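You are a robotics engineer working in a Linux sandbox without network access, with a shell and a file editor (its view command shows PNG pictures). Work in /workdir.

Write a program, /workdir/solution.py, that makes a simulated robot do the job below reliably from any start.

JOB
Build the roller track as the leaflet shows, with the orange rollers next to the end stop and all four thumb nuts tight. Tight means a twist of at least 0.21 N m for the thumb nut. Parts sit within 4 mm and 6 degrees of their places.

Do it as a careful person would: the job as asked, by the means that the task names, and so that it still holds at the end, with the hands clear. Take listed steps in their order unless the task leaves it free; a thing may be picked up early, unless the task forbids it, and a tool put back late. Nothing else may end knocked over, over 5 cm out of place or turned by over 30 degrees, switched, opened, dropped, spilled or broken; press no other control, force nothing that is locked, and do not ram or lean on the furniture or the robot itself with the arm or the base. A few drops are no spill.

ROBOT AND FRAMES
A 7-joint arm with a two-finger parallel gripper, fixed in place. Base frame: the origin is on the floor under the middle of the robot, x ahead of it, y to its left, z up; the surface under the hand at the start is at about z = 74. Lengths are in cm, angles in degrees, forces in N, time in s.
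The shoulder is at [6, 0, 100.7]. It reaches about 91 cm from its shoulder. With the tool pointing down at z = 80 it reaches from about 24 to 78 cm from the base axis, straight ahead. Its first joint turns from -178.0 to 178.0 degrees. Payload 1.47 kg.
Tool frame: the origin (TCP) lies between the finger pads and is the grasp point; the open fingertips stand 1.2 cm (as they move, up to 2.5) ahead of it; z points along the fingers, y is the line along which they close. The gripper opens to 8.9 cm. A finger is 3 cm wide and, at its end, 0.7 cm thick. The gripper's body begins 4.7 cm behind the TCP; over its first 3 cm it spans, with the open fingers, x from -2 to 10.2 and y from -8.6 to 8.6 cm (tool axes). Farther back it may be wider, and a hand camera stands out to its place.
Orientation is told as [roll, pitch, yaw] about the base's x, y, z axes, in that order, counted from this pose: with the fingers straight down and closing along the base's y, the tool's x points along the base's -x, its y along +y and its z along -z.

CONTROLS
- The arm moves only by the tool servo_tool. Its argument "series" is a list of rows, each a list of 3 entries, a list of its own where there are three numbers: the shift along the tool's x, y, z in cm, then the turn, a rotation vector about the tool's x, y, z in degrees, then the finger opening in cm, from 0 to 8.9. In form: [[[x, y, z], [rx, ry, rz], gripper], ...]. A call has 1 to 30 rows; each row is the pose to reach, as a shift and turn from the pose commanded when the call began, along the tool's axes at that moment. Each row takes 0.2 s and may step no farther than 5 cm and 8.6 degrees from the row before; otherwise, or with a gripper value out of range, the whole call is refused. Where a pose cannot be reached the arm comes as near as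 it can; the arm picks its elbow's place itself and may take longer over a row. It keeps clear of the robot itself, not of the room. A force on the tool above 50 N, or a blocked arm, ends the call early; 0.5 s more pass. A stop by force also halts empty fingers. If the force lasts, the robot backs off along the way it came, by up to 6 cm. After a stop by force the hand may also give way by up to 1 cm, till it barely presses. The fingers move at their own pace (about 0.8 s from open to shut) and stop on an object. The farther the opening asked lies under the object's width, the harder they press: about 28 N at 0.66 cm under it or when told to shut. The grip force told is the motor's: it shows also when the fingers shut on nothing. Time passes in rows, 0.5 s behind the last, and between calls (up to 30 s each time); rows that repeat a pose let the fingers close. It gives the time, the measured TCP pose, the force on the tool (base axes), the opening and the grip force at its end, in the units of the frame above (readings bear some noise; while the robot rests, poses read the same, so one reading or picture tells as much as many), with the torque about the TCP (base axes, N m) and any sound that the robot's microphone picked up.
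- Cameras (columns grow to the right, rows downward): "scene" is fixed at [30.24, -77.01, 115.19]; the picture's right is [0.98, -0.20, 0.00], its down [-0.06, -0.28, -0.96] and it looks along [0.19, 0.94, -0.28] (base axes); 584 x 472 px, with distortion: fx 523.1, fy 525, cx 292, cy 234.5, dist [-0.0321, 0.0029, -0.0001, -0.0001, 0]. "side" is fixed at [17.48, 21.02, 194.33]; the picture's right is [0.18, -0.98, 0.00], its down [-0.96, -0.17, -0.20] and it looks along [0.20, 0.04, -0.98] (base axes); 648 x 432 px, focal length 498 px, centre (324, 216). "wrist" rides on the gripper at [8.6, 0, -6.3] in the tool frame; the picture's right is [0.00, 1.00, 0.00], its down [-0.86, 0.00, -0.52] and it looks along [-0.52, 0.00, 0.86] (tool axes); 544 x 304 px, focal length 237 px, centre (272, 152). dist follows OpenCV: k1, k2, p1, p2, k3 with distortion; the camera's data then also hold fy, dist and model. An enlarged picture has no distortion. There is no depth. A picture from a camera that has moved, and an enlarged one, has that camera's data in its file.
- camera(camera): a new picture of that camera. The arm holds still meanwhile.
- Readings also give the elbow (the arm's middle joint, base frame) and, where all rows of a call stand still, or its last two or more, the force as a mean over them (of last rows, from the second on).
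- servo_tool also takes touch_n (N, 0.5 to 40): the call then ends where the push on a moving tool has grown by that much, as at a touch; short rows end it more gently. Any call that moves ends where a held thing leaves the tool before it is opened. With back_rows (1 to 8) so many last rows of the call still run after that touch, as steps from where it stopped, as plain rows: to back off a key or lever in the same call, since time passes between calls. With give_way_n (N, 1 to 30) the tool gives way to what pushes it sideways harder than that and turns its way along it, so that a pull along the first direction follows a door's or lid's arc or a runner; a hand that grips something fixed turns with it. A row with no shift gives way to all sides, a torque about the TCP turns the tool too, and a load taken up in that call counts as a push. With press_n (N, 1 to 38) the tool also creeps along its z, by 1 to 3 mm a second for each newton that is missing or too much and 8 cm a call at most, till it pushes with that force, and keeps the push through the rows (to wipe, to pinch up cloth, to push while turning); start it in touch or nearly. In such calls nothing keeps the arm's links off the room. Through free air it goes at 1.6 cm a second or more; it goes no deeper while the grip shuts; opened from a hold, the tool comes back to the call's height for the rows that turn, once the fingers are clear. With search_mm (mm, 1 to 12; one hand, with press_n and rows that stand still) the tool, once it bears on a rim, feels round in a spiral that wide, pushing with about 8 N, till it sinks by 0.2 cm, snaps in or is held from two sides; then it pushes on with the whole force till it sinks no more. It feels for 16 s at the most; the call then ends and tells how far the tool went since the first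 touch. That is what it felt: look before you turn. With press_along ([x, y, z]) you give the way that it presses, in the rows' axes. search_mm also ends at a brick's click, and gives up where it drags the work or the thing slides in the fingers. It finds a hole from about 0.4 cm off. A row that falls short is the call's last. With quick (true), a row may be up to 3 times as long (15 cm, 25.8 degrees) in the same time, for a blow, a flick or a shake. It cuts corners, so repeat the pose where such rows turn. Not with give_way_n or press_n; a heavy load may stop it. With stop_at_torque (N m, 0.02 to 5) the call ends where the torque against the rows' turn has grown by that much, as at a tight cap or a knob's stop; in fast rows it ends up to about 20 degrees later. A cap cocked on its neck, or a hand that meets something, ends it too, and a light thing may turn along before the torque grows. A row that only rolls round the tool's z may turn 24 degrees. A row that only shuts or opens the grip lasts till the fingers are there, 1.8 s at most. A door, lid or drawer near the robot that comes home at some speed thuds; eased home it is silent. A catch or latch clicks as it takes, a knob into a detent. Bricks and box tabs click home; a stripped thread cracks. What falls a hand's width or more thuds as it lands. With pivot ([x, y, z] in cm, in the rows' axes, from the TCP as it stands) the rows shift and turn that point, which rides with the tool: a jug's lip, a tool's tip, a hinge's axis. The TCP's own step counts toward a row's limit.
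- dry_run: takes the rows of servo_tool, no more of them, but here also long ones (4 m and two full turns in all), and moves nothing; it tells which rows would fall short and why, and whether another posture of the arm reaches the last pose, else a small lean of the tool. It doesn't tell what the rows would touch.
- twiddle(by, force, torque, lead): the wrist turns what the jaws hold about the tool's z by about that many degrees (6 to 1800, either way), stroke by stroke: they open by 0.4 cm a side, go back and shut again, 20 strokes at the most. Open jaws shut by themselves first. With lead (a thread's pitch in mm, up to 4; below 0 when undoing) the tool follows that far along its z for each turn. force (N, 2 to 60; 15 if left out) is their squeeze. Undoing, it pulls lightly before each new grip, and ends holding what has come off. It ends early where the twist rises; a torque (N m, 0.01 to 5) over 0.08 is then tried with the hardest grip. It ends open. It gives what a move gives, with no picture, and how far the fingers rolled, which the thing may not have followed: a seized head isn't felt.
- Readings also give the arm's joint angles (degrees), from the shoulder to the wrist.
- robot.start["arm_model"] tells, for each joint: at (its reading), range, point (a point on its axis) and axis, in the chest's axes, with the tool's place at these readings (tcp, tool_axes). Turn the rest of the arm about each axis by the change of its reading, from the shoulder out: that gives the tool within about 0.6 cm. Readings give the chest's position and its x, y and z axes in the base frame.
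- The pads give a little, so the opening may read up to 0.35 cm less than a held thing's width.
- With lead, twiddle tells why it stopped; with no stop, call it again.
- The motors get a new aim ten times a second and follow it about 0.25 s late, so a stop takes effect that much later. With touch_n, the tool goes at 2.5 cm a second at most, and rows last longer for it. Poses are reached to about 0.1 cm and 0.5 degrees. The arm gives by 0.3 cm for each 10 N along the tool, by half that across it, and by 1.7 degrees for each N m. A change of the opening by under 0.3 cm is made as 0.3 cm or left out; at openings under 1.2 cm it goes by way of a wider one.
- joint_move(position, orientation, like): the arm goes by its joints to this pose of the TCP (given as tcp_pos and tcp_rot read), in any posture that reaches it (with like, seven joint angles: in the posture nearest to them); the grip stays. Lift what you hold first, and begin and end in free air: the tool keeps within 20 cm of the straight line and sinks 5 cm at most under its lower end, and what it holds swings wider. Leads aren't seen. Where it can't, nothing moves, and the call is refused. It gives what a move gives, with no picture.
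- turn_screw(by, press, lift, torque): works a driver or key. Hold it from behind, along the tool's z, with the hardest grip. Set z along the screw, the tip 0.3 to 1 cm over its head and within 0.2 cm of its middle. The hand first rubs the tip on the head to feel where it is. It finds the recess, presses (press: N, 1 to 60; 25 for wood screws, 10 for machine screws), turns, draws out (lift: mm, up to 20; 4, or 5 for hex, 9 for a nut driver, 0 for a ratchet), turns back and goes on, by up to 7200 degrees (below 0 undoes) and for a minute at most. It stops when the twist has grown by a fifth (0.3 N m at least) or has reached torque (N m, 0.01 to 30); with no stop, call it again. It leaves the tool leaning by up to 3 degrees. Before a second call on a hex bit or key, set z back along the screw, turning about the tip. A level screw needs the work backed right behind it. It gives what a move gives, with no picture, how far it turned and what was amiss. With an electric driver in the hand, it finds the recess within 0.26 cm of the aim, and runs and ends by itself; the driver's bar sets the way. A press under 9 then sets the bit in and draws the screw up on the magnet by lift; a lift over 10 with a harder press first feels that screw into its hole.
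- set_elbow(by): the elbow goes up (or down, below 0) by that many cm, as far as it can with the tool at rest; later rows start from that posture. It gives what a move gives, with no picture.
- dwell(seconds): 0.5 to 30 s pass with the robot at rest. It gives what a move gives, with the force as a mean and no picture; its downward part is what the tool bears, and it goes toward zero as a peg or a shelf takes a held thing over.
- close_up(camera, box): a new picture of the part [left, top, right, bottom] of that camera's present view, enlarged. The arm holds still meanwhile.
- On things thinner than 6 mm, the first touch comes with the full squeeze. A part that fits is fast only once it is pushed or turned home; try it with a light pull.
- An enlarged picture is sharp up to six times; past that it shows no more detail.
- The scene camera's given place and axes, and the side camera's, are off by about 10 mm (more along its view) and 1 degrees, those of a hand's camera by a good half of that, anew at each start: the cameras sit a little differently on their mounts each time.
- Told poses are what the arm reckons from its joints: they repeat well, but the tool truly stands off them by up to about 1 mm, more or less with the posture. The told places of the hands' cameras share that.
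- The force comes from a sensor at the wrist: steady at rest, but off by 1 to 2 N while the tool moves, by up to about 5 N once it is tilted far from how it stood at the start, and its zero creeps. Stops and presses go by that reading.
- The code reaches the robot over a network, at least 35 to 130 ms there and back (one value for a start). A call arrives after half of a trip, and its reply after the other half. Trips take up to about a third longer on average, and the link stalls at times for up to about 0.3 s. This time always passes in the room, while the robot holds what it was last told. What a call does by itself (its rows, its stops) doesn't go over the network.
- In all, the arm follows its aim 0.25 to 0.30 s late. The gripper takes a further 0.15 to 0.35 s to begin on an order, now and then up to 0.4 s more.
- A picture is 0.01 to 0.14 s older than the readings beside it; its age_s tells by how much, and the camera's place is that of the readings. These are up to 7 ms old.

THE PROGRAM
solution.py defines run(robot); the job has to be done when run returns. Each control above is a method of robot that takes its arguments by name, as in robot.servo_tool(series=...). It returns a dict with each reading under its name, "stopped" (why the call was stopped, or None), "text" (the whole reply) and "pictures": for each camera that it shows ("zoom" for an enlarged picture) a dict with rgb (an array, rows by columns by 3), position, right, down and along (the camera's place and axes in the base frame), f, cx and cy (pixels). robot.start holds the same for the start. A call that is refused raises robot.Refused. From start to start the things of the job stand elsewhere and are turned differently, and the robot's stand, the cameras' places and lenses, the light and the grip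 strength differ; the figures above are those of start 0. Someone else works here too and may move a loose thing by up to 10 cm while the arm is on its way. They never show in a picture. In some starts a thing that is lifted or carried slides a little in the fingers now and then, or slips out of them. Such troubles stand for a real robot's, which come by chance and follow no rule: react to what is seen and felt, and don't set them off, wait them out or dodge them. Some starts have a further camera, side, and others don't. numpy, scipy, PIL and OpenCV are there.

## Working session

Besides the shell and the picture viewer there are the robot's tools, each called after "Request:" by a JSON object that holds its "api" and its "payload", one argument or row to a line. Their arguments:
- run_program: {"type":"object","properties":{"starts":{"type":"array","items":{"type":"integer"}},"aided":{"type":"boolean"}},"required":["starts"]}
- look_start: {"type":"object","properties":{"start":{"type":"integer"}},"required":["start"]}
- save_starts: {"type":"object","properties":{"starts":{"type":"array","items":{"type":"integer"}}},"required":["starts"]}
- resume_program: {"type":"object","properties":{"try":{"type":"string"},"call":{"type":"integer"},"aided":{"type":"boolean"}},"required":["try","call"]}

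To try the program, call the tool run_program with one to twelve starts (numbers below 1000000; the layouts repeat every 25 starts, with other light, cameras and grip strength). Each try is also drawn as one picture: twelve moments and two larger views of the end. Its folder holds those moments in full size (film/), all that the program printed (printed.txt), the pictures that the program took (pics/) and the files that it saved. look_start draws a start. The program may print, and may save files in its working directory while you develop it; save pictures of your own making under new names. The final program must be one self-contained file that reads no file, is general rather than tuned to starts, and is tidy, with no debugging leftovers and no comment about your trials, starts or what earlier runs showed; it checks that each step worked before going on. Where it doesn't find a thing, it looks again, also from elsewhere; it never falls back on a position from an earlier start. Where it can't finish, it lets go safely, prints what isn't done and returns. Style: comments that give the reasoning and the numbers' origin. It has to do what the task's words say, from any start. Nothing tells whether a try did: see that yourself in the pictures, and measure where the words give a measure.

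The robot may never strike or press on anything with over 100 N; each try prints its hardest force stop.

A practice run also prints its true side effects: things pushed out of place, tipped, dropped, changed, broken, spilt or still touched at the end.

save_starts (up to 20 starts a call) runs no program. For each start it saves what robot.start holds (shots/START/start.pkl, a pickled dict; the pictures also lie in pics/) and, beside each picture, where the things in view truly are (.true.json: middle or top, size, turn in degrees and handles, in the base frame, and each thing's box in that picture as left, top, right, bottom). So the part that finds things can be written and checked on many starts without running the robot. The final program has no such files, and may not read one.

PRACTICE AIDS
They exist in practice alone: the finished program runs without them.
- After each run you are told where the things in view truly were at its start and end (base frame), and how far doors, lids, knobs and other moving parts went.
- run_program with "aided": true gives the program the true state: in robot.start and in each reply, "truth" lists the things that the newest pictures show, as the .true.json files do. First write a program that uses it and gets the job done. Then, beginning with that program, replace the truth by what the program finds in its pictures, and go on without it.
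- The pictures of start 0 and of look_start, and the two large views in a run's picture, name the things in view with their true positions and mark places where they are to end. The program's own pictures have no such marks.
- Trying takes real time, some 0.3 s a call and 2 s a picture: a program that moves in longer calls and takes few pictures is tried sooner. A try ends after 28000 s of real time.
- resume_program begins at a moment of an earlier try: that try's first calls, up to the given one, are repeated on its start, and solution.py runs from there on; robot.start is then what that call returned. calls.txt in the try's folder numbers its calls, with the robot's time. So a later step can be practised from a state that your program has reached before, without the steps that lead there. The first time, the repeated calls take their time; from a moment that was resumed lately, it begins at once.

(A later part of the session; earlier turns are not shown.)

```bash
cd /workdir; cat src/e_bench.py src/f_plan.py
```

```text
# ---------------------------------------------------------------- knowing the bench

# For each part: length, width and bore of the patch of colour that it shows from above.
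PATCHES = {'rail': (33, 2.0, 0), 'bar': (33, 2.2, 0), 'end stop': (12, 1.6, 0),
           'steel roller': (14.5, 2.7, 0), 'orange roller': (14.5, 2.7, 0),
           'sleeve': (2.0, 2.0, 0.3), 'nut': (3.0, 3.0, 0.3)}
BENCH_TOP = box(-60, 60, -27.5, 30, -4, -PLATE_THICKNESS)  # around the plate, as far as parts may lie
# The leaflet is 42 wide and leans back by 30 degrees; this is all the room it may take up.
LEAFLET = frame((-2, 12.5, -PLATE_THICKNESS), rot(-X * 30)) @ frame((0, 10, 16)), np.array([28.0, 10, 16])
FIXTURES = [BENCH_TOP, LEAFLET, box(-17, 17, -10, 10, -PLATE_THICKNESS, 0),
            *[box(x - 0.4, x + 0.4, y - 0.4, y + 0.4, 0, STUD_HEIGHT) for x, y in STUDS],
            *[box(13.5, 16.5, 4.0 * side, 6.7 * side, 0, 2.6) for side in (-1, 1)]]  # the stop's brackets
TRAY = box(-6.7, 6.7, -2.7, 2.7, -ROLLER_RADIUS - TRAY_THICKNESS, -ROLLER_RADIUS)  # under each roller


class Bench:
    """Where the plate and the parts are."""

    def __init__(self, arm):
        self.arm = arm
        self.level = 74.0  # as told; the calibration measures it
        self.plate = None
        self.parts = []
        self.grooves = []  # the places of the rollers' tray

    def local(self, points):
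        return apply(inv(self.plate), points)

    def loose(self, name):
        return [part for part in self.parts if part.name == name and not part.fitted]

    def missing(self):
        return len(self.parts) < sum(COUNTS.values())

    def obstacles(self, without=None):
        tray = [piece for groove in self.grooves for piece in placed(groove, [TRAY])]
        return (placed(self.plate, FIXTURES) + tray
                + [piece for part in self.parts if part is not without for piece in part.boxes()])

    def free_places(self, part):
        """Where a part can be laid down with room around it, those in easiest reach first."""
        if part.name in ROLLERS:  # anywhere but in the tray it would roll off
            poses, room = self.grooves, 0.5
            things = [piece for other in self.parts for piece in other.boxes()]
        else:
            poses = [self.plate @ frame((x, y, part.shape.half[2] - PLATE_THICKNESS), rot(Z * turn))
                     for x in range(-42, 43, 3) for y in range(-23, 2, 3) for turn in (0, 90)]
            poses = [pose for pose in poses if self.local(apply(pose, skin(part.boxes(np.eye(4)), 99)))[:, 1].min() > -25]
            things, room = self.obstacles()[1:], 2.5
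        poses = sorted(poses, key=lambda pose: abs(norm((pose[:3, 3] - self.arm.shoulder)[:2]) - 50))
        return [pose for pose in poses if clearances(skin(part.boxes(pose), 1.5), things, room).min() >= room]

    def locate_plate(self):
        arm = self.arm
        arm.opening = 0.8  # nearly shut, the fingers hide least
        arm.move(shifted(arm.aim, Z * max(2, self.level + 42 - arm.aim[2, 3])))
        for k, heading in enumerate((10, -30, 50, -70, 90, 30, -10, -50, 70)):
            target = np.r_[(arm.shoulder + 52 * rot(Z * heading)[:, 0])[:2], self.level]
            (arm.move if k else arm.unwind)(arm.facing(target, 52))
            plate = find_plate(arm.overview(), self.level)
            if plate is not None:
                return self.calibrate(frame([*plate[:2, 3], self.level + PLATE_THICKNESS],
                                            rot(Z * bearing(plate[:3, 0]))))
        raise Trouble('the base plate is not to be seen')

    def calibrate(self, plate):
        """The plate is seen from eight sides; only the true mount makes all views agree."""
        arm, views, sightings = self.arm, [], []
        for along, distance, swing, pitch in ((-14, 36, 0, 25), (4, 34, 100, 28), (-4, 27, 70, 0),
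                                              (-10, 26, 0, 0), (10, 26, 0, 0), (4, 27, -70, 0),
                                              (-4, 34, -100, 28), (14, 36, 0, 25)):
            arm.move(arm.facing(apply(plate, along * X), distance, swing, pitch))
            pair = [arm.close_up(placed(plate, [box(0, x, -11, 11, 0, 3)])) for x in (-18, 18)]
            seen, quality = match_plate(pair, plate)
            if quality > 0.45:
                views += pair
                sightings.append((pair[0].told, inv(pair[0].pose) @ seen))
        if len(sightings) < 5:
            raise Trouble('the base plate was not seen well enough')
        self.plate, arm.mount, miss = calibrate(views, *reconcile(sightings, plate))
        self.level = self.plate[2, 3] - PLATE_THICKNESS
        if miss > 0.06:  # twice what a good calibration leaves
            raise Trouble('the views of the base plate disagree')

    def recognise(self, views):
        """Brings the loose parts up to date: those in sight are checked, missing ones sought."""
        for part in [part for part in self.parts if not part.fitted]:
            if self.in_sight(part, views, self.obstacles(part)) and self.measure(part, views)[1] < 0.45:
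                self.parts.remove(part)
        corners = apply(self.plate, skin([BENCH_TOP], 999))
        plan = Map(views, corners.min(0), corners.max(0))
        for name, shape in SHAPES.items():
            missing = COUNTS[name] - sum(part.name == name for part in self.parts)
            if missing:
                height = self.level + (TRAY_THICKNESS + ROLLER_RADIUS if name in ROLLERS else 2 * shape.half[2])
                peaks = plan.peaks(plan.of(name, height), *PATCHES[name], COUNTS[name] + 6)
                found = [self.examine(name, views, *peak) for peak in peaks]
                for merit, part in sorted(found, key=lambda entry: -entry[0]):
                    if merit > 1.15 and missing and self.vacant(part):
                        self.parts.append(part)
                        missing -= 1
                        if name in ROLLERS and all(gap(part.pose, groove)[0] > 2 for groove in self.grooves):
                            self.grooves.append(part.pose)

    def examine(self, name, views, place, heading, colour):
        """A patch of colour as a part, and how well colour and edges bear that out (0 to 2)."""
        raised = name in ROLLERS or (abs(self.local([*place, 0])[:2]) < [17, 10]).all()
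        part = Part(name, frame([*place, self.level + raised * TRAY_THICKNESS + SHAPES[name].half[2]],
                                rot(Z * heading)))
        if not self.vacant(part):
            return 0, part
        spans = (0.6, 0.6, 0, 0, 0, 0) if name in RINGS else (1.5, 0.9, 0, 0, 0, 3)
        part.pose = search(part.shape, part.pose, views, spans, part.pose[:3, :3], step=0.15)
        part.pose, quality = self.measure(part, views)
        return (colour + quality) * (quality > 0.45 and self.in_sight(part, views)), part

    def in_sight(self, part, views, screens=()):
        """Whether both ends of a part show; else nothing tells where it lies along its length."""
        ends = apply(part.pose, part.shape.half * np.array([[1, 0, 1], [-1, 0, 1]]))
        return np.any([view.shows(ends, screens) for view in views], axis=0).all()

    def vacant(self, part):
        """Whether a part can lie there: on the bench, and not inside something known."""
        x, y, _ = self.local(part.place)
        things = self.obstacles(part)[1:]
        return abs(x) < 60 and -27.5 < y < 30 and clearances(part.place[None], things).min() > 0.5

    def measure(self, part, views, rise=0.0):
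        leeway = (1, 1, rise, 0, 0, 0 if part.name in RINGS else 2)
        return refine(part.shape, part.pose, views, leeway, screens=self.obstacles(part)[1:])


# ---------------------------------------------------------------- choosing a grasp

PINCH = 0.9  # held no deeper than this, a rail or bar can rock between the fingertips
# For each part: its width between the pads; how far over its middle the fingers' depth is
# counted from; the depths to try, best first; and how far from its middle it may be held.
GRIPS = {'rail': (2.0, RAIL_HEIGHT / 2, (2.4, PINCH), 4), 'bar': (2.2, BAR_HEIGHT / 2, (1.35, PINCH), 4),
         'end stop': (1.6, STOP_HEIGHT / 2, (1.9,), 2),
         'steel roller': (2.7, 0, (0.85, 0.6, 0.4), 6), 'orange roller': (2.7, 0, (0.85, 0.6, 0.4), 6),
         'sleeve': (2.0, SLEEVE_HEIGHT / 2, (2.0,), 0), 'nut': (2.9, NUT_HEIGHT / 2, (1.3,), 0)}
LONG = ('rail', 'bar')  # these go onto two studs at once
THREAD_LENGTH, THREAD_PLAY = 1.75, 0.21  # a stud's threaded end, and the play of a hole on it
FREE_TILT = 2.0  # what the play on the plain shank allows a rail
NUT_OPENING = 3.8


class Seat:
    """A place for a part, and how far above it the part is clear of everything."""

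    def __init__(self, name, pose, rise):
        self.name, self.pose, self.rise = name, pose, rise
        self.part = None


class Grasp:
    """`hold` is the part's pose in the tool frame; `start` and `end` are its poses when it is
    taken and let go, as the hand sees them (a round part looks the same from many sides)."""

    def __init__(self, part, hold, start, end, rise, opening):
        self.part, self.hold, self.start, self.end, self.rise = part, hold, start, end, rise
        self.opening, self.width = opening, GRIPS[part.name][0]
        self.taken = None  # the tool's pose at the grip
        self.bias, self.quality = np.eye(4), 1.0  # of the camera's first sight of it in the fingers


def holds(name):
    """The ways to hold a part, plainest first: (cost, hold, depth).  A pitch keeps the pads flat on it."""
    width, anchor, depths, farthest = GRIPS[name]
    ways = []
    for pitch, offset, depth in itertools.product(range(-40, 41, 5), range(-farthest, farthest + 1, 2), depths):
        axes = tool_axes(0, pitch)
        past = (depth - 1.6 * abs(axes[2, 0])) / -axes[2, 2]  # the pad's lower corner is at that depth
        tool = frame([offset, 0, anchor] - (fingertip(width) - past) * axes[:, 2], axes)
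        if past > -0.3 + 0.6 * (name not in ROLLERS):
            ways.append((abs(pitch) / 20 + abs(offset) / 3 + 0.7 * depths.index(depth), inv(tool), depth))
    return sorted(ways, key=lambda way: way[0])


def likenesses(name, pose):
    """The poses in which a part would look just the same, and how awkward each is."""
    turns = range(0, 360, 15) if name in RINGS else (0, 180)
    rolls = sorted(range(-30, 31, 5), key=abs) if name in ROLLERS else (0,)
    return [(abs(roll) / 15, pose @ frame(axes=rot(Z * turn) @ rot(X * roll))) for roll in rolls for turn in turns]


def hand_skin(opening):
    return np.vstack([skin(finger_boxes(opening), 0.8), HAND_SKIN])


class Planner:
    def __init__(self, arm, bench):
        self.arm, self.bench = arm, bench
        self.shunned = []  # tool poses at which something went wrong

    def rocked(self, name, pose, hold, tilt, play):
        """The tool pose with the hand tipped about a rail's or bar's length.  The part tips
        along as far as its play on the studs allows; for the rest it rocks in the fingers."""
        half, along = SHAPES[name].half[2], self.bench.plate[:3, 0]
        engaged = np.clip(self.bench.plate[2, 3] + STUD_HEIGHT - pose[2, 3] + half, 0, 2 * half)
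        allowed = min(tilt, np.degrees(np.arctan2(play, engaged)))
        part = turned(pose, along * allowed, pose[:3, 3] + Z * (engaged / 2 - half))
        return turned(part @ inv(hold), along * (tilt - allowed), apply(part, Z * (half - PINCH / 2)))

    def tool_for(self, name, pose, hold):
        """The tool pose that has a part at this pose, and the tilt that this takes where the
        far studs lie beyond the upright hand's reach."""
        if name not in LONG:
            return pose @ inv(hold), 0
        for tilt in np.arange(0, 25, 0.25):
            tool = self.rocked(name, pose, hold, tilt, THREAD_PLAY)
            if self.arm.spare(tool) > 0.3 + np.clip((tilt - FREE_TILT) / 3, 0, 1):  # rocking takes some room
                break
        return tool, tilt

    def strain(self, tools, hand, obstacles):
        """How awkward it is to be at these poses; inf if the arm can't or the hand would touch."""
        if min(map(self.arm.spare, tools)) < 0.3 or not self.arm.reaches(tools[0], 0.3):
            return np.inf
        room = np.ones(len(obstacles))
        for tool in tools:
            room = np.minimum(room, clearances(apply(tool, hand), obstacles))
            if room.min() < 0.12:
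                return np.inf
        return (4 * (np.maximum(0.6 - room, 0) ** 2).sum() + (self.arm.swing(tools[0]) / 130) ** 4
                + max(0, 1 - self.arm.spare(tools[0]))
                + sum(1.5 for pose in self.shunned if np.less(gap(pose, tools[0]), (6, 20)).all()))

    def blindness(self, tool, name, pose, obstacles):
        """The share of a part's top that is hidden from the camera just before and after the grip."""
        eye = apply(tool @ frame(-4 * Z), self.arm.tool_to_camera[:3, 3])
        marks = apply(pose, Z * SHAPES[name].half[2] + 0.7 * np.array([X, -X, Y, -Y]))
        return hidden(marks, eye, obstacles).mean()

    def stance(self, seat, hold, opening, obstacles, most_tilt, limit):
        """The cheapest way to have the hand at a seat, back out and lift: (cost, part's pose)."""
        hand, best = hand_skin(opening), None
        ways = likenesses(seat.name, seat.pose)
        for cost, alike in sorted(ways, key=lambda way: way[0] + abs(self.arm.swing(way[1] @ inv(hold))) / 1000):
            if cost >= limit:
                break
            tools, tilts = zip(*[self.tool_for(seat.name if most_tilt else None, shifted(alike, Z * up), hold)
                                 for up in (0, 1.2, seat.rise + 0.7)])
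            if tilts[-1] <= most_tilt:
                cost += min(tilts[-1], 4) / 2
                cost += self.strain([*tools, tools[0] @ frame(-1.2 * Z), tools[0] @ frame(-4 * Z)], hand, obstacles)
                if cost < limit:
                    cost += 4 * self.blindness(tools[0], seat.name, alike, obstacles)
                if cost < limit:
                    limit, best = cost, alike
        return (np.inf, None) if best is None else (limit, best)

    def grasp(self, part, seat, on_track=True, limit=10.0):
        """The best grasp for bringing the part to the seat, or None."""
        obstacles, width, best = self.bench.obstacles(part), GRIPS[part.name][0], None
        for cost, hold, depth in holds(part.name):
            if cost >= limit:
                break
            most_tilt = on_track * (20 if depth == PINCH else FREE_TILT)
            placing, end = self.stance(seat, hold, width + 0.6, obstacles, most_tilt, limit - cost)
            for extra, opening in ((0, width + 1.2), (0.4, width + 0.6)) if end is not None else ():
                total = cost + placing + extra
                taking, start = self.stance(Seat(part.name, part.pose, 3.3), hold, opening, obstacles, 0, limit - total)
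                if start is not None:
                    limit = total + taking
                    best = Grasp(part, hold, start, end, seat.rise, opening)
        return best

    def stroke(self, seat):
        """Tool poses 4 degrees apart that turn a seated nut clockwise by 88 to 152 degrees.
        At a far stud the hand leans, so it has to swing about the stud, not its own axis."""
        obstacles, hand = self.bench.obstacles(seat.part), hand_skin(NUT_OPENING)
        away = self.arm.outward(seat.pose[:3, 3])
        for half, (_, hold, _) in ((half, way) for way in holds('nut') for half in (76, 60, 44)):
            for middle in (0, 20, -20, 40, -40):
                tools = [frame(seat.pose[:3, 3], rot(Z * (away + middle - turn))) @ inv(hold)
                         for turn in range(-half, half + 1, 4)]
                if all(self.strain([tool, shifted(tool, Z), shifted(tool, Z) @ frame(-3 * Z)], hand, obstacles) < 2.5
                       for tool in tools[::-2]):
                    return tools
        raise Trouble('there is no room to turn the nut')


def leaflet_steps(plate):
    """The seats in the leaflet's order; of each kind the far ones come first."""
    def seat(name, x, y, height, rise=None, turn=0):
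        half = SHAPES[name].half[2]
        return Seat(name, plate @ frame((x, y, height), rot(Z * turn)), rise or STUD_HEIGHT - height + half)

    sleeves, bars = RAIL_HEIGHT + SLEEVE_HEIGHT / 2, RAIL_HEIGHT + SLEEVE_HEIGHT + BAR_HEIGHT / 2
    return [*[seat('rail', 0, y, RAIL_HEIGHT / 2) for y in (STUD_Y, -STUD_Y)],
            *[seat('steel roller' if k < 4 else 'orange roller', x, 0, ROLLER_AXIS_HEIGHT,
                   RAIL_HEIGHT - ROLLER_AXIS_HEIGHT + ROLLER_RADIUS, 90) for k, x in enumerate(SLOTS)],
            seat('end stop', STUD_X, 0, STOP_HEIGHT / 2, 2.6, 90),
            *[seat('sleeve', x, y, sleeves) for x, y in STUDS],
            *[seat('bar', 0, y, bars) for y in (STUD_Y, -STUD_Y)],
            *[seat('nut', x, y, bars + (BAR_HEIGHT + NUT_HEIGHT) / 2) for x, y in STUDS]]
```

```bash
cd /workdir; cat src/g_job.py
```

```text
# ---------------------------------------------------------------- the job

THREAD_PITCH = 0.125  # M8
NUT_START = 0.7  # a nut slips on to this height over its seat; there its thread takes
TIGHT, PULL_TO = 0.21, 0.36  # asked for, and aimed at; the pads slip on the nut at about 0.5


class Job:
    def __init__(self, robot):
        self.arm = Arm(robot)
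        self.bench = Bench(self.arm)
        self.planner = Planner(self.arm, self.bench)
        self.held = None  # the grasp in force

    # -------- getting about

    def aloft(self, pose):
        """The way from a pose to where the hand and its load clear the studs and the leaflet."""
        points = skin(finger_boxes(2) + HAND + (self.held.part.boxes(self.held.hold) if self.held else []), 99)
        plate = self.bench.plate
        rise = max(0, plate[2, 3] + STUD_HEIGHT + 1.6 * (not self.held) + 0.7 - apply(pose, points)[:, 2].min())
        way = [pose]
        for lift in (min(rise, 4), rise - min(rise, 4)):
            way.append(shifted(way[-1], Z * lift))
            while lift and self.arm.spare(way[-1]) < 0.25:
                way[-1] = shifted(way[-1], -0.1 * rot(Z * self.arm.outward(pose[:3, 3]))[:, 0])
        way.append(shifted(way[-1], -plate[:3, 1] * max(0, self.bench.local(way[-1][:3, 3])[1] - 2)))
        return way

    def travel(self, goal):
        self.arm.raise_elbow()
        way = self.aloft(self.arm.aim)[1:] + self.aloft(goal)[::-1]
        self.arm.move(*way, step=2.5 if self.held else 3.5)

    def park(self):
        self.travel(self.arm.facing(self.bench.plate[:3, 3], 50))

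    def look(self, target, distance, across=None):
        """Pictures from above.  The fingers hide the picture's lower middle, so a long thing
        is best seen lying across it."""
        arm = self.arm
        arm.raise_elbow()
        if arm.twist > 70:
            self.park()
            arm.unwind(arm.aim)
        swing = 0 if across is None else (bearing(across) - arm.outward(target)) % 180 - 90
        self.travel(arm.facing(target, distance, swing))
        return arm.overview(2)

    def survey(self):
        """Looks over the whole bench; the near row is there because the fingers hide the front."""
        views, plate = [], self.bench.plate
        self.arm.opening = 0.8
        for x, y in ((36, 4), (0, 4), (-36, 4), (-32, -17), (0, -19), (32, -17)):
            views += self.look(apply(plate, [x, y, 0]), 44, plate[:3, 0])
        self.bench.recognise(views)

    # -------- taking a part

    def find(self, name):
        """The nearest loose part of a kind, sought afresh from close by, and the views of it."""
        bench = self.bench
        for _ in range(3):
            if not bench.loose(name):
                break
            known = min(bench.loose(name), key=lambda part: norm(part.place - self.arm.shoulder))
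            self.arm.opening = GRIPS[name][0] + 1.2
            views = self.look(known.place, 22 + 0.8 * known.shape.half[0], None if name in RINGS else known.pose[:3, 0])
            bench.parts.remove(known)
            bench.recognise(views)
            for part in bench.loose(name):
                if norm(part.place - known.place) < 1.5:
                    return part, views
            if bench.missing():
                break
        raise Trouble(f'the {name} is not where it was')

    def pick(self, grasp, views):
        arm, bench, part = self.arm, self.bench, grasp.part
        arm.opening = grasp.opening
        self.travel(grasp.start @ inv(grasp.hold) @ frame(-4 * Z))
        view = arm.close_up(part.boxes())
        pose, quality = bench.measure(part, [view])
        if quality < 0.45 or gap(pose, part.pose)[0] > 0.4:
            raise Trouble(f'the {part.name} is no longer where it was')
        likeness = inv(part.pose) @ grasp.start
        part.pose = bench.measure(part, [view] + views)[0]
        grasp.start = part.pose @ likeness
        tool = grasp.taken = grasp.start @ inv(grasp.hold)
        arm.move(tool @ frame(-3.5 * Z))
        arm.move(tool, step=0.4, touch_n=5)
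        arm.grip(0)
        self.held = grasp
        self.confirm_grip()
        # The camera judges changes of the hold better than the hold itself, unless that is far off.
        seen, grasp.quality = self.sight_in_hand()
        if gap(seen, grasp.hold)[0] < 0.25:
            grasp.bias = inv(seen) @ grasp.hold
        elif grasp.quality > 0.7:
            grasp.hold = seen

    def gripping(self, width):
        return width - 0.45 < self.arm.width < width + 0.35  # the pads give by up to 0.35

    def confirm_grip(self):
        if not self.gripping(self.held.width):
            raise Trouble(f'the {self.held.part.name} is not in the fingers')

    def sight_in_hand(self):
        """The part's pose in the fingers.  They leave it free to slide and turn in the pads' plane."""
        arm, grasp, shape = self.arm, self.held, self.held.part.shape
        view = arm.close_up(grasp.part.boxes(arm.pose @ grasp.hold))
        pose = view.tool @ grasp.hold
        along = grasp.part.name != 'bar'  # a bar is plain, and its ends are out of sight
        axes = view.tool[:3, :3] if along else pose[:3, :3]
        leeway = (0.3 * along, 0.1, 0.3, 0.5, 2, 0.5)
        fit = refine(shape, pose, [view], leeway, axes)
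        if fit[1] < 0.8 * grasp.quality:
            pose = search(shape, pose, [view], (1.5 * along, 0, 1.2, 0, 8, 0), axes, step=0.15)
            wider = refine(shape, pose, [view], leeway, axes)
            fit = wider if wider[1] > fit[1] + 0.1 else fit
        return inv(view.tool) @ fit[0], fit[1]

    def inspect(self):
        """Brings the hold up to date, in case the part has slid."""
        self.confirm_grip()
        grasp = self.held
        seen, quality = self.sight_in_hand()
        if quality < 0.5 * grasp.quality:
            raise Trouble(f'the {grasp.part.name} has shifted in the fingers')
        distance, angle = gap(seen @ grasp.bias, grasp.hold)
        if distance > 0.08 or angle > 1.5:  # less is the noise of measuring
            grasp.hold = seen @ grasp.bias

    # -------- putting it in

    def tool_over(self, height):
        grasp = self.held
        name = grasp.part.name if grasp.end[2, 3] > self.bench.plate[2, 3] + 1.5 else None  # on the track
        return self.planner.tool_for(name, shifted(grasp.end, Z * height), grasp.hold)

    def height(self):
        """How far the held part is over its seat."""
        return (self.arm.pose @ self.held.hold - self.held.end)[2, 3]

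    def hover(self, seat):
        self.travel(self.tool_over(seat.rise + 0.7)[0])
        self.inspect()
        self.arm.move(self.tool_over(seat.rise + 0.5)[0])

    def descend(self, lowest, aside=0.0):
        """Down the planned line, until the part touches something."""
        heights = [*np.arange(self.height() - 0.1, lowest, -0.2), lowest, lowest]
        self.arm.follow([shifted(self.tool_over(height)[0], aside) for height in heights], touch_n=5)
        self.confirm_grip()

    def lower(self, seat, lowest):
        """Down to a height over the seat; where the part catches, the hand feels its way on."""
        arm, aside = self.arm, np.zeros(3)
        for _ in range(5):
            before = self.height()
            self.descend(lowest - 0.4, aside)
            caught = self.height()
            if caught > lowest + 0.2:
                arm.feel(7)
            self.inspect()
            if self.height() > max(lowest + 0.45, caught - 0.3):
                arm.feel(9, search_mm=4)
            elif self.height() < lowest + 0.45:
                return
            aside = (arm.pose - self.tool_over(self.height())[0])[:3, 3] * [1, 1, 0]
            if self.height() > before - 0.2 or norm(aside) > 0.7:  # more than slips and errors explain
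                break
        raise Trouble(f'the {seat.name} does not go in')

    def hook(self, seat, tilt):
        """A tipped part goes onto the studs' threads until it wedges.  Tipping the hand further
        rocks it upright between the fingertips, and friction keeps it so as the hand comes back."""
        grasp, hold, shank = self.held, self.held.hold, seat.rise - THREAD_LENGTH
        self.lower(seat, seat.rise - min(THREAD_PLAY / np.radians(tilt), THREAD_LENGTH) - 0.1)
        for _ in range(2):
            pose = shifted(grasp.end, Z * self.height())
            engaged = min(seat.rise - self.height(), 2 * grasp.part.shape.half[2])
            further = tilt + np.degrees(THREAD_PLAY / engaged) + 1.5  # 1.5 of it springs back
            for way in ((further, THREAD_PLAY), (tilt, 0)):
                tool = self.planner.rocked(seat.name, pose, hold, *way)
                self.arm.follow(self.arm.path([tool], 0.4) + [tool] * 2)
            grasp.hold = inv(tool) @ pose
            self.descend(shank - 1.0)
            if self.height() < shank - 0.6:
                break

    def insert(self, seat):
        self.hover(seat)
        tilt = self.tool_over(seat.rise - 1)[1]
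        if tilt > FREE_TILT + 1:
            self.hook(seat, tilt)
        height = NUT_START * (seat.name == 'nut')
        self.lower(seat, height)
        seat.part = self.held.part
        seat.part.pose, seat.part.fitted = shifted(seat.pose, Z * height), True
        self.release()

    def release(self):
        arm = self.arm
        arm.grip(self.held.width + 0.6)
        self.held = None
        arm.move(arm.aim @ frame(-4 * Z), step=1.5)

    def set_down(self, tool):
        """Lays the held part down by touch, with the hand at about this pose."""
        arm, grasp = self.arm, self.held
        self.travel(shifted(tool, 2.5 * Z))
        arm.follow([shifted(tool, Z * height) for height in np.arange(2.3, -0.7, -0.2)], touch_n=4)
        pose = tool @ grasp.hold
        grasp.part.pose = frame([*pose[:2, 3], grasp.start[2, 3]], rot(Z * bearing(pose[:3, 0])))
        self.release()

    def fetch(self, part, views):
        """Brings a part nearer or clear of its neighbours, where it can be gripped as its seat needs."""
        for pose in self.bench.free_places(part)[:6]:
            grasp = self.planner.grasp(part, Seat(part.name, pose, 2.0), on_track=False, limit=14)
            if grasp is not None:
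                self.pick(grasp, views)
                return self.set_down(grasp.end @ inv(grasp.hold))
        raise Trouble(f'the {part.name} cannot be reached')

    def check(self, seat):
        """Measures a fitted part, from afar too if the nearest view leaves doubt."""
        part = seat.part
        for first in (True, False):
            views = [self.arm.close_up(part.boxes())] if first else self.look(part.place, 22 + 0.8 * part.shape.half[0], part.pose[:3, 0])
            pose, quality = self.bench.measure(part, views, rise=1)
            if quality > 0.45 and gap(pose, part.pose)[0] < 0.35:
                return pose
        self.bench.parts.remove(part)
        seat.part = None
        raise Trouble(f'the {seat.name} is not in its place')

    def fit(self, seat):
        for _ in range(2):
            part, views = self.find(seat.name)
            grasp = self.planner.grasp(part, seat)
            if grasp is not None:
                self.pick(grasp, views)
                self.insert(seat)
                return self.check(seat)
            self.fetch(part, views)
        raise Trouble(f'the {seat.name} cannot be gripped as its place needs')

    # -------- the nuts

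    def take_hold(self, tools, height):
        """Swings the open hand through these poses and grips the nut.  Gives the force and
        the moment before the grip, which are the sensor's zero in this posture."""
        arm = self.arm
        arm.move(*[shifted(tool, Z * height) for tool in tools])
        zero = arm.force, arm.moment
        arm.grip(0)
        if not self.gripping(GRIPS['nut'][0]):
            raise Trouble('the fingers missed the nut')
        return zero

    def approach(self, seat):
        """Brings the open hand over a nut on its stud.  Gives the stroke and the nut's height."""
        stroke = self.planner.stroke(seat)
        self.arm.opening = NUT_OPENING
        over = shifted(stroke[0], Z) @ frame(-3 * Z)
        self.travel(over)
        height = (self.check(seat) - seat.pose)[2, 3]
        if gap(self.arm.aim, over)[0] > 1:  # the check went elsewhere for a second look
            self.travel(over)
        return stroke, max(height, 0)

    def run_down(self, seat):
        """Turns the nut down stroke by stroke until it meets the bar."""
        arm = self.arm
        stroke, height = self.approach(seat)
        sweep, back = 4 * (len(stroke) - 1), stroke[:1]
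        for _ in range(int((height / THREAD_PITCH + 2) * 360 / sweep)):  # two turns to spare
            self.take_hold(back, height)
            heights = np.maximum(height - THREAD_PITCH / 90 * np.arange(len(stroke)), 0)
            stopped = arm.follow([shifted(tool, Z * up) for tool, up in zip(stroke, heights)][2::2], stop_at_torque=0.2)
            arm.grip(NUT_OPENING)
            reached = int(np.argmin([gap(arm.pose, tool)[1] for tool in stroke]))
            height, back = heights[reached], stroke[reached:0:-6] + stroke[:1]
            seat.part.pose = shifted(seat.pose, Z * height)
            if stopped and height < 0.15:
                arm.move(arm.aim @ frame(-4 * Z), step=1.5)
                return
        raise Trouble('the nut does not come down onto the bar')

    def pull_tight(self, seat):
        """Turns the nut on in small steps until it bears the twist at rest.  (Moving, it shows
        more than it keeps.)  The pads hold best on its flats, which come by every 45 degrees."""
        arm = self.arm
        stroke, height = self.approach(seat)
        if height > 0.15:
            raise Trouble('the nut stands off the bar')
        force, moment = self.take_hold(stroke[:1], 0)
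        borne = 0
        for tool in stroke[1:]:
            arm.follow([tool] * 4)
            lever = (arm.pose - seat.pose)[:3, 3] / 100  # from the stud to the TCP, in m
            borne = max(borne, (arm.moment - moment + np.cross(lever, arm.force - force))[2])
            if borne > PULL_TO:
                break
        arm.grip(NUT_OPENING)
        arm.move(arm.aim @ frame(-4 * Z), step=1.5)
        if borne < TIGHT + 0.08:  # the readings scatter by 0.02, and their zero drifts by 0.04
            raise Trouble(f'the nut bears only {borne:.2f} N m')

    # -------- the whole

    def recover(self):
        """Gets the hand free and empty after a trouble, and finds what has gone missing."""
        arm, bench, grasp = self.arm, self.bench, self.held
        if grasp is not None and self.gripping(grasp.width):
            while -0.5 < self.height() < grasp.rise and gap(arm.pose @ grasp.hold, grasp.end)[0] < grasp.rise + 1:
                before = self.height()
                arm.follow([self.tool_over(before + 0.3 * k)[0] for k in range(1, 9)], give_way_n=4)
                arm.aim = arm.pose
                if self.height() < before + 0.5:
                    raise Trouble(f'the {grasp.part.name} is stuck')
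            self.set_down(grasp.taken)
        else:
            if grasp is not None:
                bench.parts.remove(grasp.part)
            self.held = None
            arm.grip(min(8.9, max(arm.opening, arm.width + 0.6)))
            arm.move(arm.aim @ frame(-3 * Z), step=1.5)
        if bench.plate is not None and bench.missing():
            self.survey()

    def complete(self, seat):
        if seat.part is None:
            self.fit(seat)
        if seat.name == 'nut':
            self.run_down(seat)
            self.pull_tight(seat)

    def persist(self, step, *arguments):
        """Tries a step up to six times."""
        for attempt in range(6):
            try:
                if attempt:
                    self.recover()
                return step(*arguments)
            except (Trouble, self.arm.robot.Refused) as trouble:
                print(trouble)
                self.planner.shunned.append(self.arm.aim)
        raise Trouble('giving up')

    def run(self):
        self.persist(self.bench.locate_plate)
        self.persist(self.survey)
        seats = leaflet_steps(self.bench.plate)
        for seat in seats:
            self.persist(self.complete, seat)
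        for seat in seats[-4:]:  # a bar settles as its second nut is done up
            self.persist(self.pull_tight, seat)
        self.park()
```

```bash
cd /workdir; for f in dev rep t24 x0 x1 ed grid; do echo "#### $f"; cat tmp/$f.py; done; cat tmp/p.sh; ls runs; df -h /workdir | tail -1
```

```text
#### dev

# ================= development harness
import pickle, time, os, traceback
np.set_printoptions(suppress=True, precision=2, linewidth=200)
NAMES={'slotted side rail':'rail','guide bar':'bar','steel roller':'steel roller','brake roller':'orange roller','spacer sleeve':'sleeve','end stop':'end stop','thumb nut':'nut'}
import builtins
LOG = open('log.txt', 'w')
def log(*a): builtins.print(*a, file=LOG, flush=True)
def say(*a): log('SAY', *a); builtins.print(*a)
def print(*a): say(f'[{SPY[0].n+BASE[0]}]', *a)
class Spy:
    def __init__(s, robot):
        s.r = robot; s.start = robot.start; s.Refused = robot.Refused; s.n = 0; s.truth = None; s.job = None; s.t = 0
    def __getattr__(s, k):
        f = getattr(s.r, k)
        def call(**kw):
            r = f(**kw); s.n += 1
            if r.get('truth') is not None: s.truth = r['truth']
            if 'tcp_pos' in r:
                s.t = r['time_s']
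                P = s.job.bench.plate if s.job else None
                p = np.array(r['tcp_pos']) if P is None else apply(inv(P), r['tcp_pos'])
                o = {a: b for a, b in kw.items() if a not in ('series','position','orientation','like','press_along')}
                extra = [l.split('; the commanded')[0] for l in r['text'].split('\n') if not l.startswith('joints allow') and l.split(':')[0] not in ('time_s','mean force','tcp_pos','tcp_rot','force','moment','gripper_width','grip_force','joint angles','elbow','chest position','chest axes')]
                log(f"  #{s.n+BASE[0]} t{s.t:.0f} {k[:5]} {len(kw.get('series', []))} {o or ''} p{p} F{r['force']} M{r['moment']} w{r['gripper_width']} g{r['grip_force']} J{np.round(r['joint angles']).astype(int).tolist()}", '|'.join(extra)[:260])
                if 'heard' in r['text']: say(f'[{s.n+BASE[0]}]', [l for l in extra if 'heard' in l])
            return r
        return call
def pv(pose): return f'{pose[:3,3]} {rotvec(pose[:3,:3])}'
def overlay(tag, shape, pose, view):
    im = view.rgb.astype(np.uint8).copy()
    im = cv2.resize(im, None, fx=1.5, fy=1.5)
    for p in view.edges(shape, pose, [])[1]: cv2.circle(im, tuple(((p + 0.5) * 1.5).astype(int)), 1, (0, 255, 0), -1)
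    cv2.imwrite(f'ov_{SPY[0].n+BASE[0]:04d}_{tag}.jpg', im[..., ::-1])
def wrapm(cls, name, after=None, before=None):
    f = getattr(cls, name)
    def g(self, *a, **k):
        if before: before(self, *a, **k)
        t = time.process_time()
        r = f(self, *a, **k)
        CPU[0] = time.process_time() - t
        if after: after(self, r, *a, **k)
        return r
    setattr(cls, name, g)
SPY = [None]; LAST = [None]; CPU = [0]; BASE = [0]
wrapm(Arm, 'close_up', lambda s, r, *a: LAST.__setitem__(0, r))
def true_of(name, place):
    T = [t for t in (SPY[0].truth or []) if NAMES.get(t['name']) == name]
    if not T: return ''
    t = min(T, key=lambda t: norm(np.array(t['centre']) - place))
    return f"TRUE{np.array(t['centre']) - place} yaw{t['yaw']} tilt{t['tilt']}" if norm(np.array(t['centre']) - place) < 3 or name != 'nut' else ''
def _insp(s, r):
    g = s.held; d = inv(g.hold) @ r[0] @ g.bias
    log('INSPECT', g.part.name, pv(d), f'q{r[1]:.2f}', true_of(g.part.name, (LAST[0].tool @ g.hold)[:3,3]))
    overlay('hand', g.part.shape, LAST[0].tool @ r[0], LAST[0])
wrapm(Job, 'sight_in_hand', _insp)
def _meas(s, r, part, views, rise=0, **k):
    if len(views) == 1:
        log('MEASURE', part.name, 'fitted' if part.fitted else 'loose', pv(inv(part.pose) @ r[0]), f'q{r[1]:.2f}', true_of(part.name, part.place))
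        overlay('seat' if part.fitted else 'hover', part.shape, r[0], views[0])
wrapm(Bench, 'measure', _meas)
wrapm(Bench, 'recognise', lambda s, r, v: log('RECOGNISE', len(s.parts), f'cpu{CPU[0]:.1f}'))
wrapm(Job, 'lower', lambda s, r, seat, lowest: log('LOWER', f'h{s.height():.2f}', (inv(s.held.end) @ s.arm.pose @ s.held.hold)[:2,3]))
def _plan(s, g, part, *a, **k):
    if g is None: log('PLAN', part.name, 'NONE', f'cpu{CPU[0]:.1f}'); return
    t = inv(g.hold); a = s.arm
    log(f"PLAN {part.name} at {s.bench.local(part.place)} p{np.degrees(np.arcsin(t[2,0])):.0f} tip{apply(t,[0,0,2.5])} r{np.degrees(np.arcsin(g.start[2,1])):.0f}/{np.degrees(np.arcsin(g.end[2,1])):.0f} sw{a.swing(g.start@t):.0f}/{a.swing(g.end@t):.0f} o{g.opening} cpu{CPU[0]:.1f}")
wrapm(Planner, 'grasp', _plan)
wrapm(Planner, 'stroke', lambda s, r, seat: log('STROKE', 4*(len(r)-1), f'p{np.degrees(np.arcsin(r[0][2,0])):.0f} sw{s.arm.swing(r[0]):.0f} cpu{CPU[0]:.1f}'))
def _complete(s, seat):
    log('====', seat.name, s.bench.local(seat.pose[:3,3])); save(s)
wrapm(Job, 'complete', None, _complete)
def save(job):
    r = job.arm.robot
    st = {k: v for k, v in r.start.items() if k != 'truth'}
    b = job.bench
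    d = dict(start=st, arm={k: v for k, v in job.arm.__dict__.items() if k != 'robot'}, plate=b.plate, level=b.level, grooves=b.grooves,
             parts=[{k: v for k, v in p.__dict__.items() if k != 'shape'} for p in b.parts])
    pickle.dump(d, open(f'state_{r.n + BASE[0]}.pkl', 'wb')); log('STATE', r.n + BASE[0])
def load(robot, path):
    d = pickle.load(open(path, 'rb')); BASE[0] = int(path.split('_')[-1][:-4])
    spy = Spy(robot); spy.start = d['start']; job = Job(spy); spy.job = job; SPY[0] = spy
    job.arm.__dict__.update(d['arm']); b = job.bench; b.plate, b.level = d['plate'], d['level']
    b.grooves = d['grooves'] if 'grooves' in d else [shifted(t[0], Z*1.75) for t in d['tray']]
    for p in d['parts']:
        if isinstance(p, tuple): p = dict(name=p[0], pose=p[1], fitted=p[2])
        b.parts.append(Part(p['name'], p['pose'])); b.parts[-1].__dict__.update(p)
    job.seats = leaflet_steps(b.plate)
    for seat in job.seats:
        for p in b.parts:
            if p.fitted and p.name == seat.name and norm(p.place - seat.pose[:3,3]) < 1.2: seat.part = p
    return job
def guarded(f):
    try: f()
    except Exception as e: say('FAILED', repr(e)); log(traceback.format_exc())
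def fresh(robot):
    spy = Spy(robot); job = Job(spy); spy.job = job; SPY[0] = spy
    return job
wrapm(Job, 'hook', lambda s, r, seat, tilt: (log('HOOK', tilt, f'h{s.height():.2f}'),))
def _tight(s, r, seat): log('TIGHT', s.bench.local(seat.pose[:3,3]))
wrapm(Job, 'pull_tight', _tight)
#### rep
exec(open('/workdir/tmp/lib.py').read())
import re
class Replay:
    def __init__(s, run):
        s.dir = '/workdir/runs/' + run; s.i = int(run.split('start')[1])
        calls = [l.split() for l in open(s.dir + '/calls.txt') if l[0].isdigit()]
        ups = [int(c[0]) for c in calls if c[3] == 'close_up']
        pics = sorted(glob.glob(s.dir + '/pics/*_zoom.png'), key=lambda f: int(os.path.basename(f).split('_')[0]))
        assert len(ups) == len(pics), (len(ups), len(pics))
        s.pics = dict(zip(ups, pics)); s.log = open(s.dir + '/log.txt').read().split('\n')
        s.width = {int(m[1]): float(m[2]) for l in s.log if (m := re.match(r'  #(\d+) .* w([\d.]+) g', l))}
        s.states = [(s.log[k-1].split('[')[0][5:].strip(), int(l.split()[1])) for k, l in enumerate(s.log) if l.startswith('STATE')]
        s.truth = {}
        for f in glob.glob(f'/workdir/shots/{s.i % 25}/pics/*.true.json'):
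            T = json.load(open(f)); T = T if isinstance(T, list) else T['things']
            for t in T:
                if t['name'] in NAMES: s.truth[tuple(t['centre'])] = t
    def job(s, n):
        d = pickle.load(open(f'{s.dir}/state_{n}.pkl', 'rb'))
        class R: start = d['start']
        job = Job(R()); job.arm.__dict__.update(d['arm']); b = job.bench
        b.plate, b.level, b.grooves = d['plate'], d['level'], d['grooves']
        for p in d['parts']:
            b.parts.append(Part(p['name'], p['pose'])); b.parts[-1].__dict__.update(p)
        job.seats = leaflet_steps(b.plate); s.arm = job.arm
        return job
    def view(s, n):
        p = json.load(open(s.pics[n][:-3] + 'json')); p['rgb'] = cv2.imread(s.pics[n])[..., ::-1]
        return View(p, s.arm.mount, s.arm.tool_to_camera, s.width[max(k for k in s.width if k < n)])
    def after(s, n, count): return [s.view(k) for k in sorted(s.pics) if k > n][:count] if 0 else [s.view(k) for k in [k for k in sorted(s.pics) if k > n][:count]]
    def true(s, name, place):
        T = [np.array(t['centre']) for t in s.truth.values() if NAMES[t['name']] == name]
        return min(T, key=lambda c: norm(c - place))
def draw(view, shape, pose, scale=1.5):
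    im = cv2.resize(view.rgb.astype(np.uint8), None, fx=scale, fy=scale)
    for p in view.edges(shape, pose, [])[1]: cv2.circle(im, tuple(((p + 0.5) * scale).astype(int)), 1, (0, 255, 0), -1)
    return im
def show(ims, cols=2, out='/workdir/tmp/g.png'):
    ims = list(ims); h, w = ims[0].shape[:2]; ims = [cv2.resize(i, (w, h)) for i in ims]
    ims += [np.zeros_like(ims[0])] * (-len(ims) % cols)
    cv2.imwrite(out, np.vstack([np.hstack(ims[k:k+cols]) for k in range(0, len(ims), cols)])[..., ::-1])
#### t24
exec(open('/workdir/tmp/rep.py').read())
from collections import defaultdict
res=defaultdict(list)
for i in (0,1,2,4,5,7,9,10,11):
    r=Replay(f'029_start{i}'); seen=set()
    for k,(name,n) in enumerate(r.states):
        if name not in ROLLERS: continue
        job=r.job(n); b=job.bench
        if not b.loose(name): continue
        known=min(b.loose(name), key=lambda part: norm(part.place - job.arm.shoulder))
        key=tuple(np.round(known.place[:2]/3))
        if key not in seen:
            seen.add(key); views=r.after(n,5); b.parts.remove(known); true=r.true(name,known.place)
            b.recognise(views[:4]); P=[p for p in b.loose(name) if norm(p.place-true)<1.5]
            if not P: print('MISSED',i,n); continue
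            p=P[0]; e=(p.place-true)@p.pose[:3,:3]; res[name,'along'].append(-abs(e[0])); res[name,'across'].append(-abs(e[1])); res[name,'q'].append(b.measure(p,views[:4])[1])
            if norm(views[4].tool[:3,3]-true)<9:
                ph,qh=b.measure(p,views[4:]); res[name,'qh'].append(qh); res[name,'dh'].append(-gap(ph,p.pose)[0])
        if k+1<len(r.states):
            n2=r.states[k+1][1]; j2=r.job(n2); new=[p for p in j2.bench.parts if p.fitted and not any(o.fitted and norm(o.place-p.place)<0.1 for o in b.parts)]
            if new and n2 in r.pics:
                v=r.view(n2); ps,qs=j2.bench.measure(new[0],[v],rise=1); res[name,'qs'].append(qs); res[name,'ds'].append(-gap(ps,new[0].pose)[0])
                new[0].pose=shifted(new[0].pose,j2.bench.plate[:3,0]*0.8); res[name,'qneg'].append(-j2.bench.measure(new[0],[v],rise=1)[1])
for k,v in sorted(res.items()): print(k,len(v),np.sort(v)[:4],np.median(v).round(2))
#### x0
def run(robot):
    guarded(fresh(robot).run)
#### x1
def run(robot):
    job = load(robot, '/workdir/runs/029_start5/state_84.pkl')
    for seat in job.seats[1:4]: job.persist(job.complete, seat)
    job.survey(); job.park(); job.arm.unwind(job.arm.aim)
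#### ed
def sub(f,*pairs):
    f='/workdir/'+f; s=open(f).read()
    for a,b in pairs:
        assert a in s,(f,a)
        s=s.replace(a,b)
    open(f,'w').write(s)
def between(f,a,b,new):
    f='/workdir/'+f; s=open(f).read(); i=s.index(a); j=s.index(b,i) if b else len(s)
    open(f,'w').write(s[:i]+new+s[j:])
#### grid
import sys, cv2, numpy as np
# usage: grid.py out cols width files...
out, cols, w = sys.argv[1], int(sys.argv[2]), int(sys.argv[3])
ims=[]
for f in sys.argv[4:]:
    im=cv2.imread(f); h=int(im.shape[0]*w/im.shape[1]); im=cv2.resize(im,(w,h),interpolation=cv2.INTER_CUBIC if w>im.shape[1] else cv2.INTER_AREA)
    cv2.putText(im,f.split('/')[-1][:-4],(4,14),0,0.45,(0,255,255),1); ims.append(im)
H=max(i.shape[0] for i in ims)
ims=[np.pad(i,((0,H-i.shape[0]),(0,0),(0,0))) for i in ims]
while len(ims)%cols: ims.append(np.zeros_like(ims[0]))
cv2.imwrite(out,np.vstack([np.hstack(ims[i:i+cols]) for i in range(0,len(ims),cols)]))
#!/bin/bash
# p.sh pattern [n] [width] : print the newest run's log from the pattern on
f=$(ls -d /workdir/runs/*${S:+_start$S} | tail -1)/log.txt
awk -v p="$1" '$0~p{f=1} f' $f | head -${2:-60} | sed -e "s/ J\[[^]]*\]//; s/'press_along': \[[^]]*\]//; s/stopped in row \([0-9]*\): the force on the tool changed by as much as was asked/TOUCH\1/" | cut -c1-${3:-230}
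002_start0
003_start0
004_start5
005_start5
006_start1
006_start2
007_start0
007_start3
007_start4
007_start5
007_start6
007_start8
008_start10
008_start11
008_start3
008_start4
008_start7
008_start9
009_start10
010_start10
011_start10
012_start10
012_start2
012_start3
012_start9
013_start2
014_start2
015_start2
016_start2
017_start2
018_start2
019_start2
020_start2
021_start3
022_start3
023_start3
024_start3
025_start3
026_start3
027_start3
028_start2
029_start0
029_start1
029_start10
029_start11
029_start2
029_start3
029_start4
029_start5
029_start6
029_start7
029_start8
029_start9
030_start5
/dev/vda        252G  3.0G   79G   4% /
```

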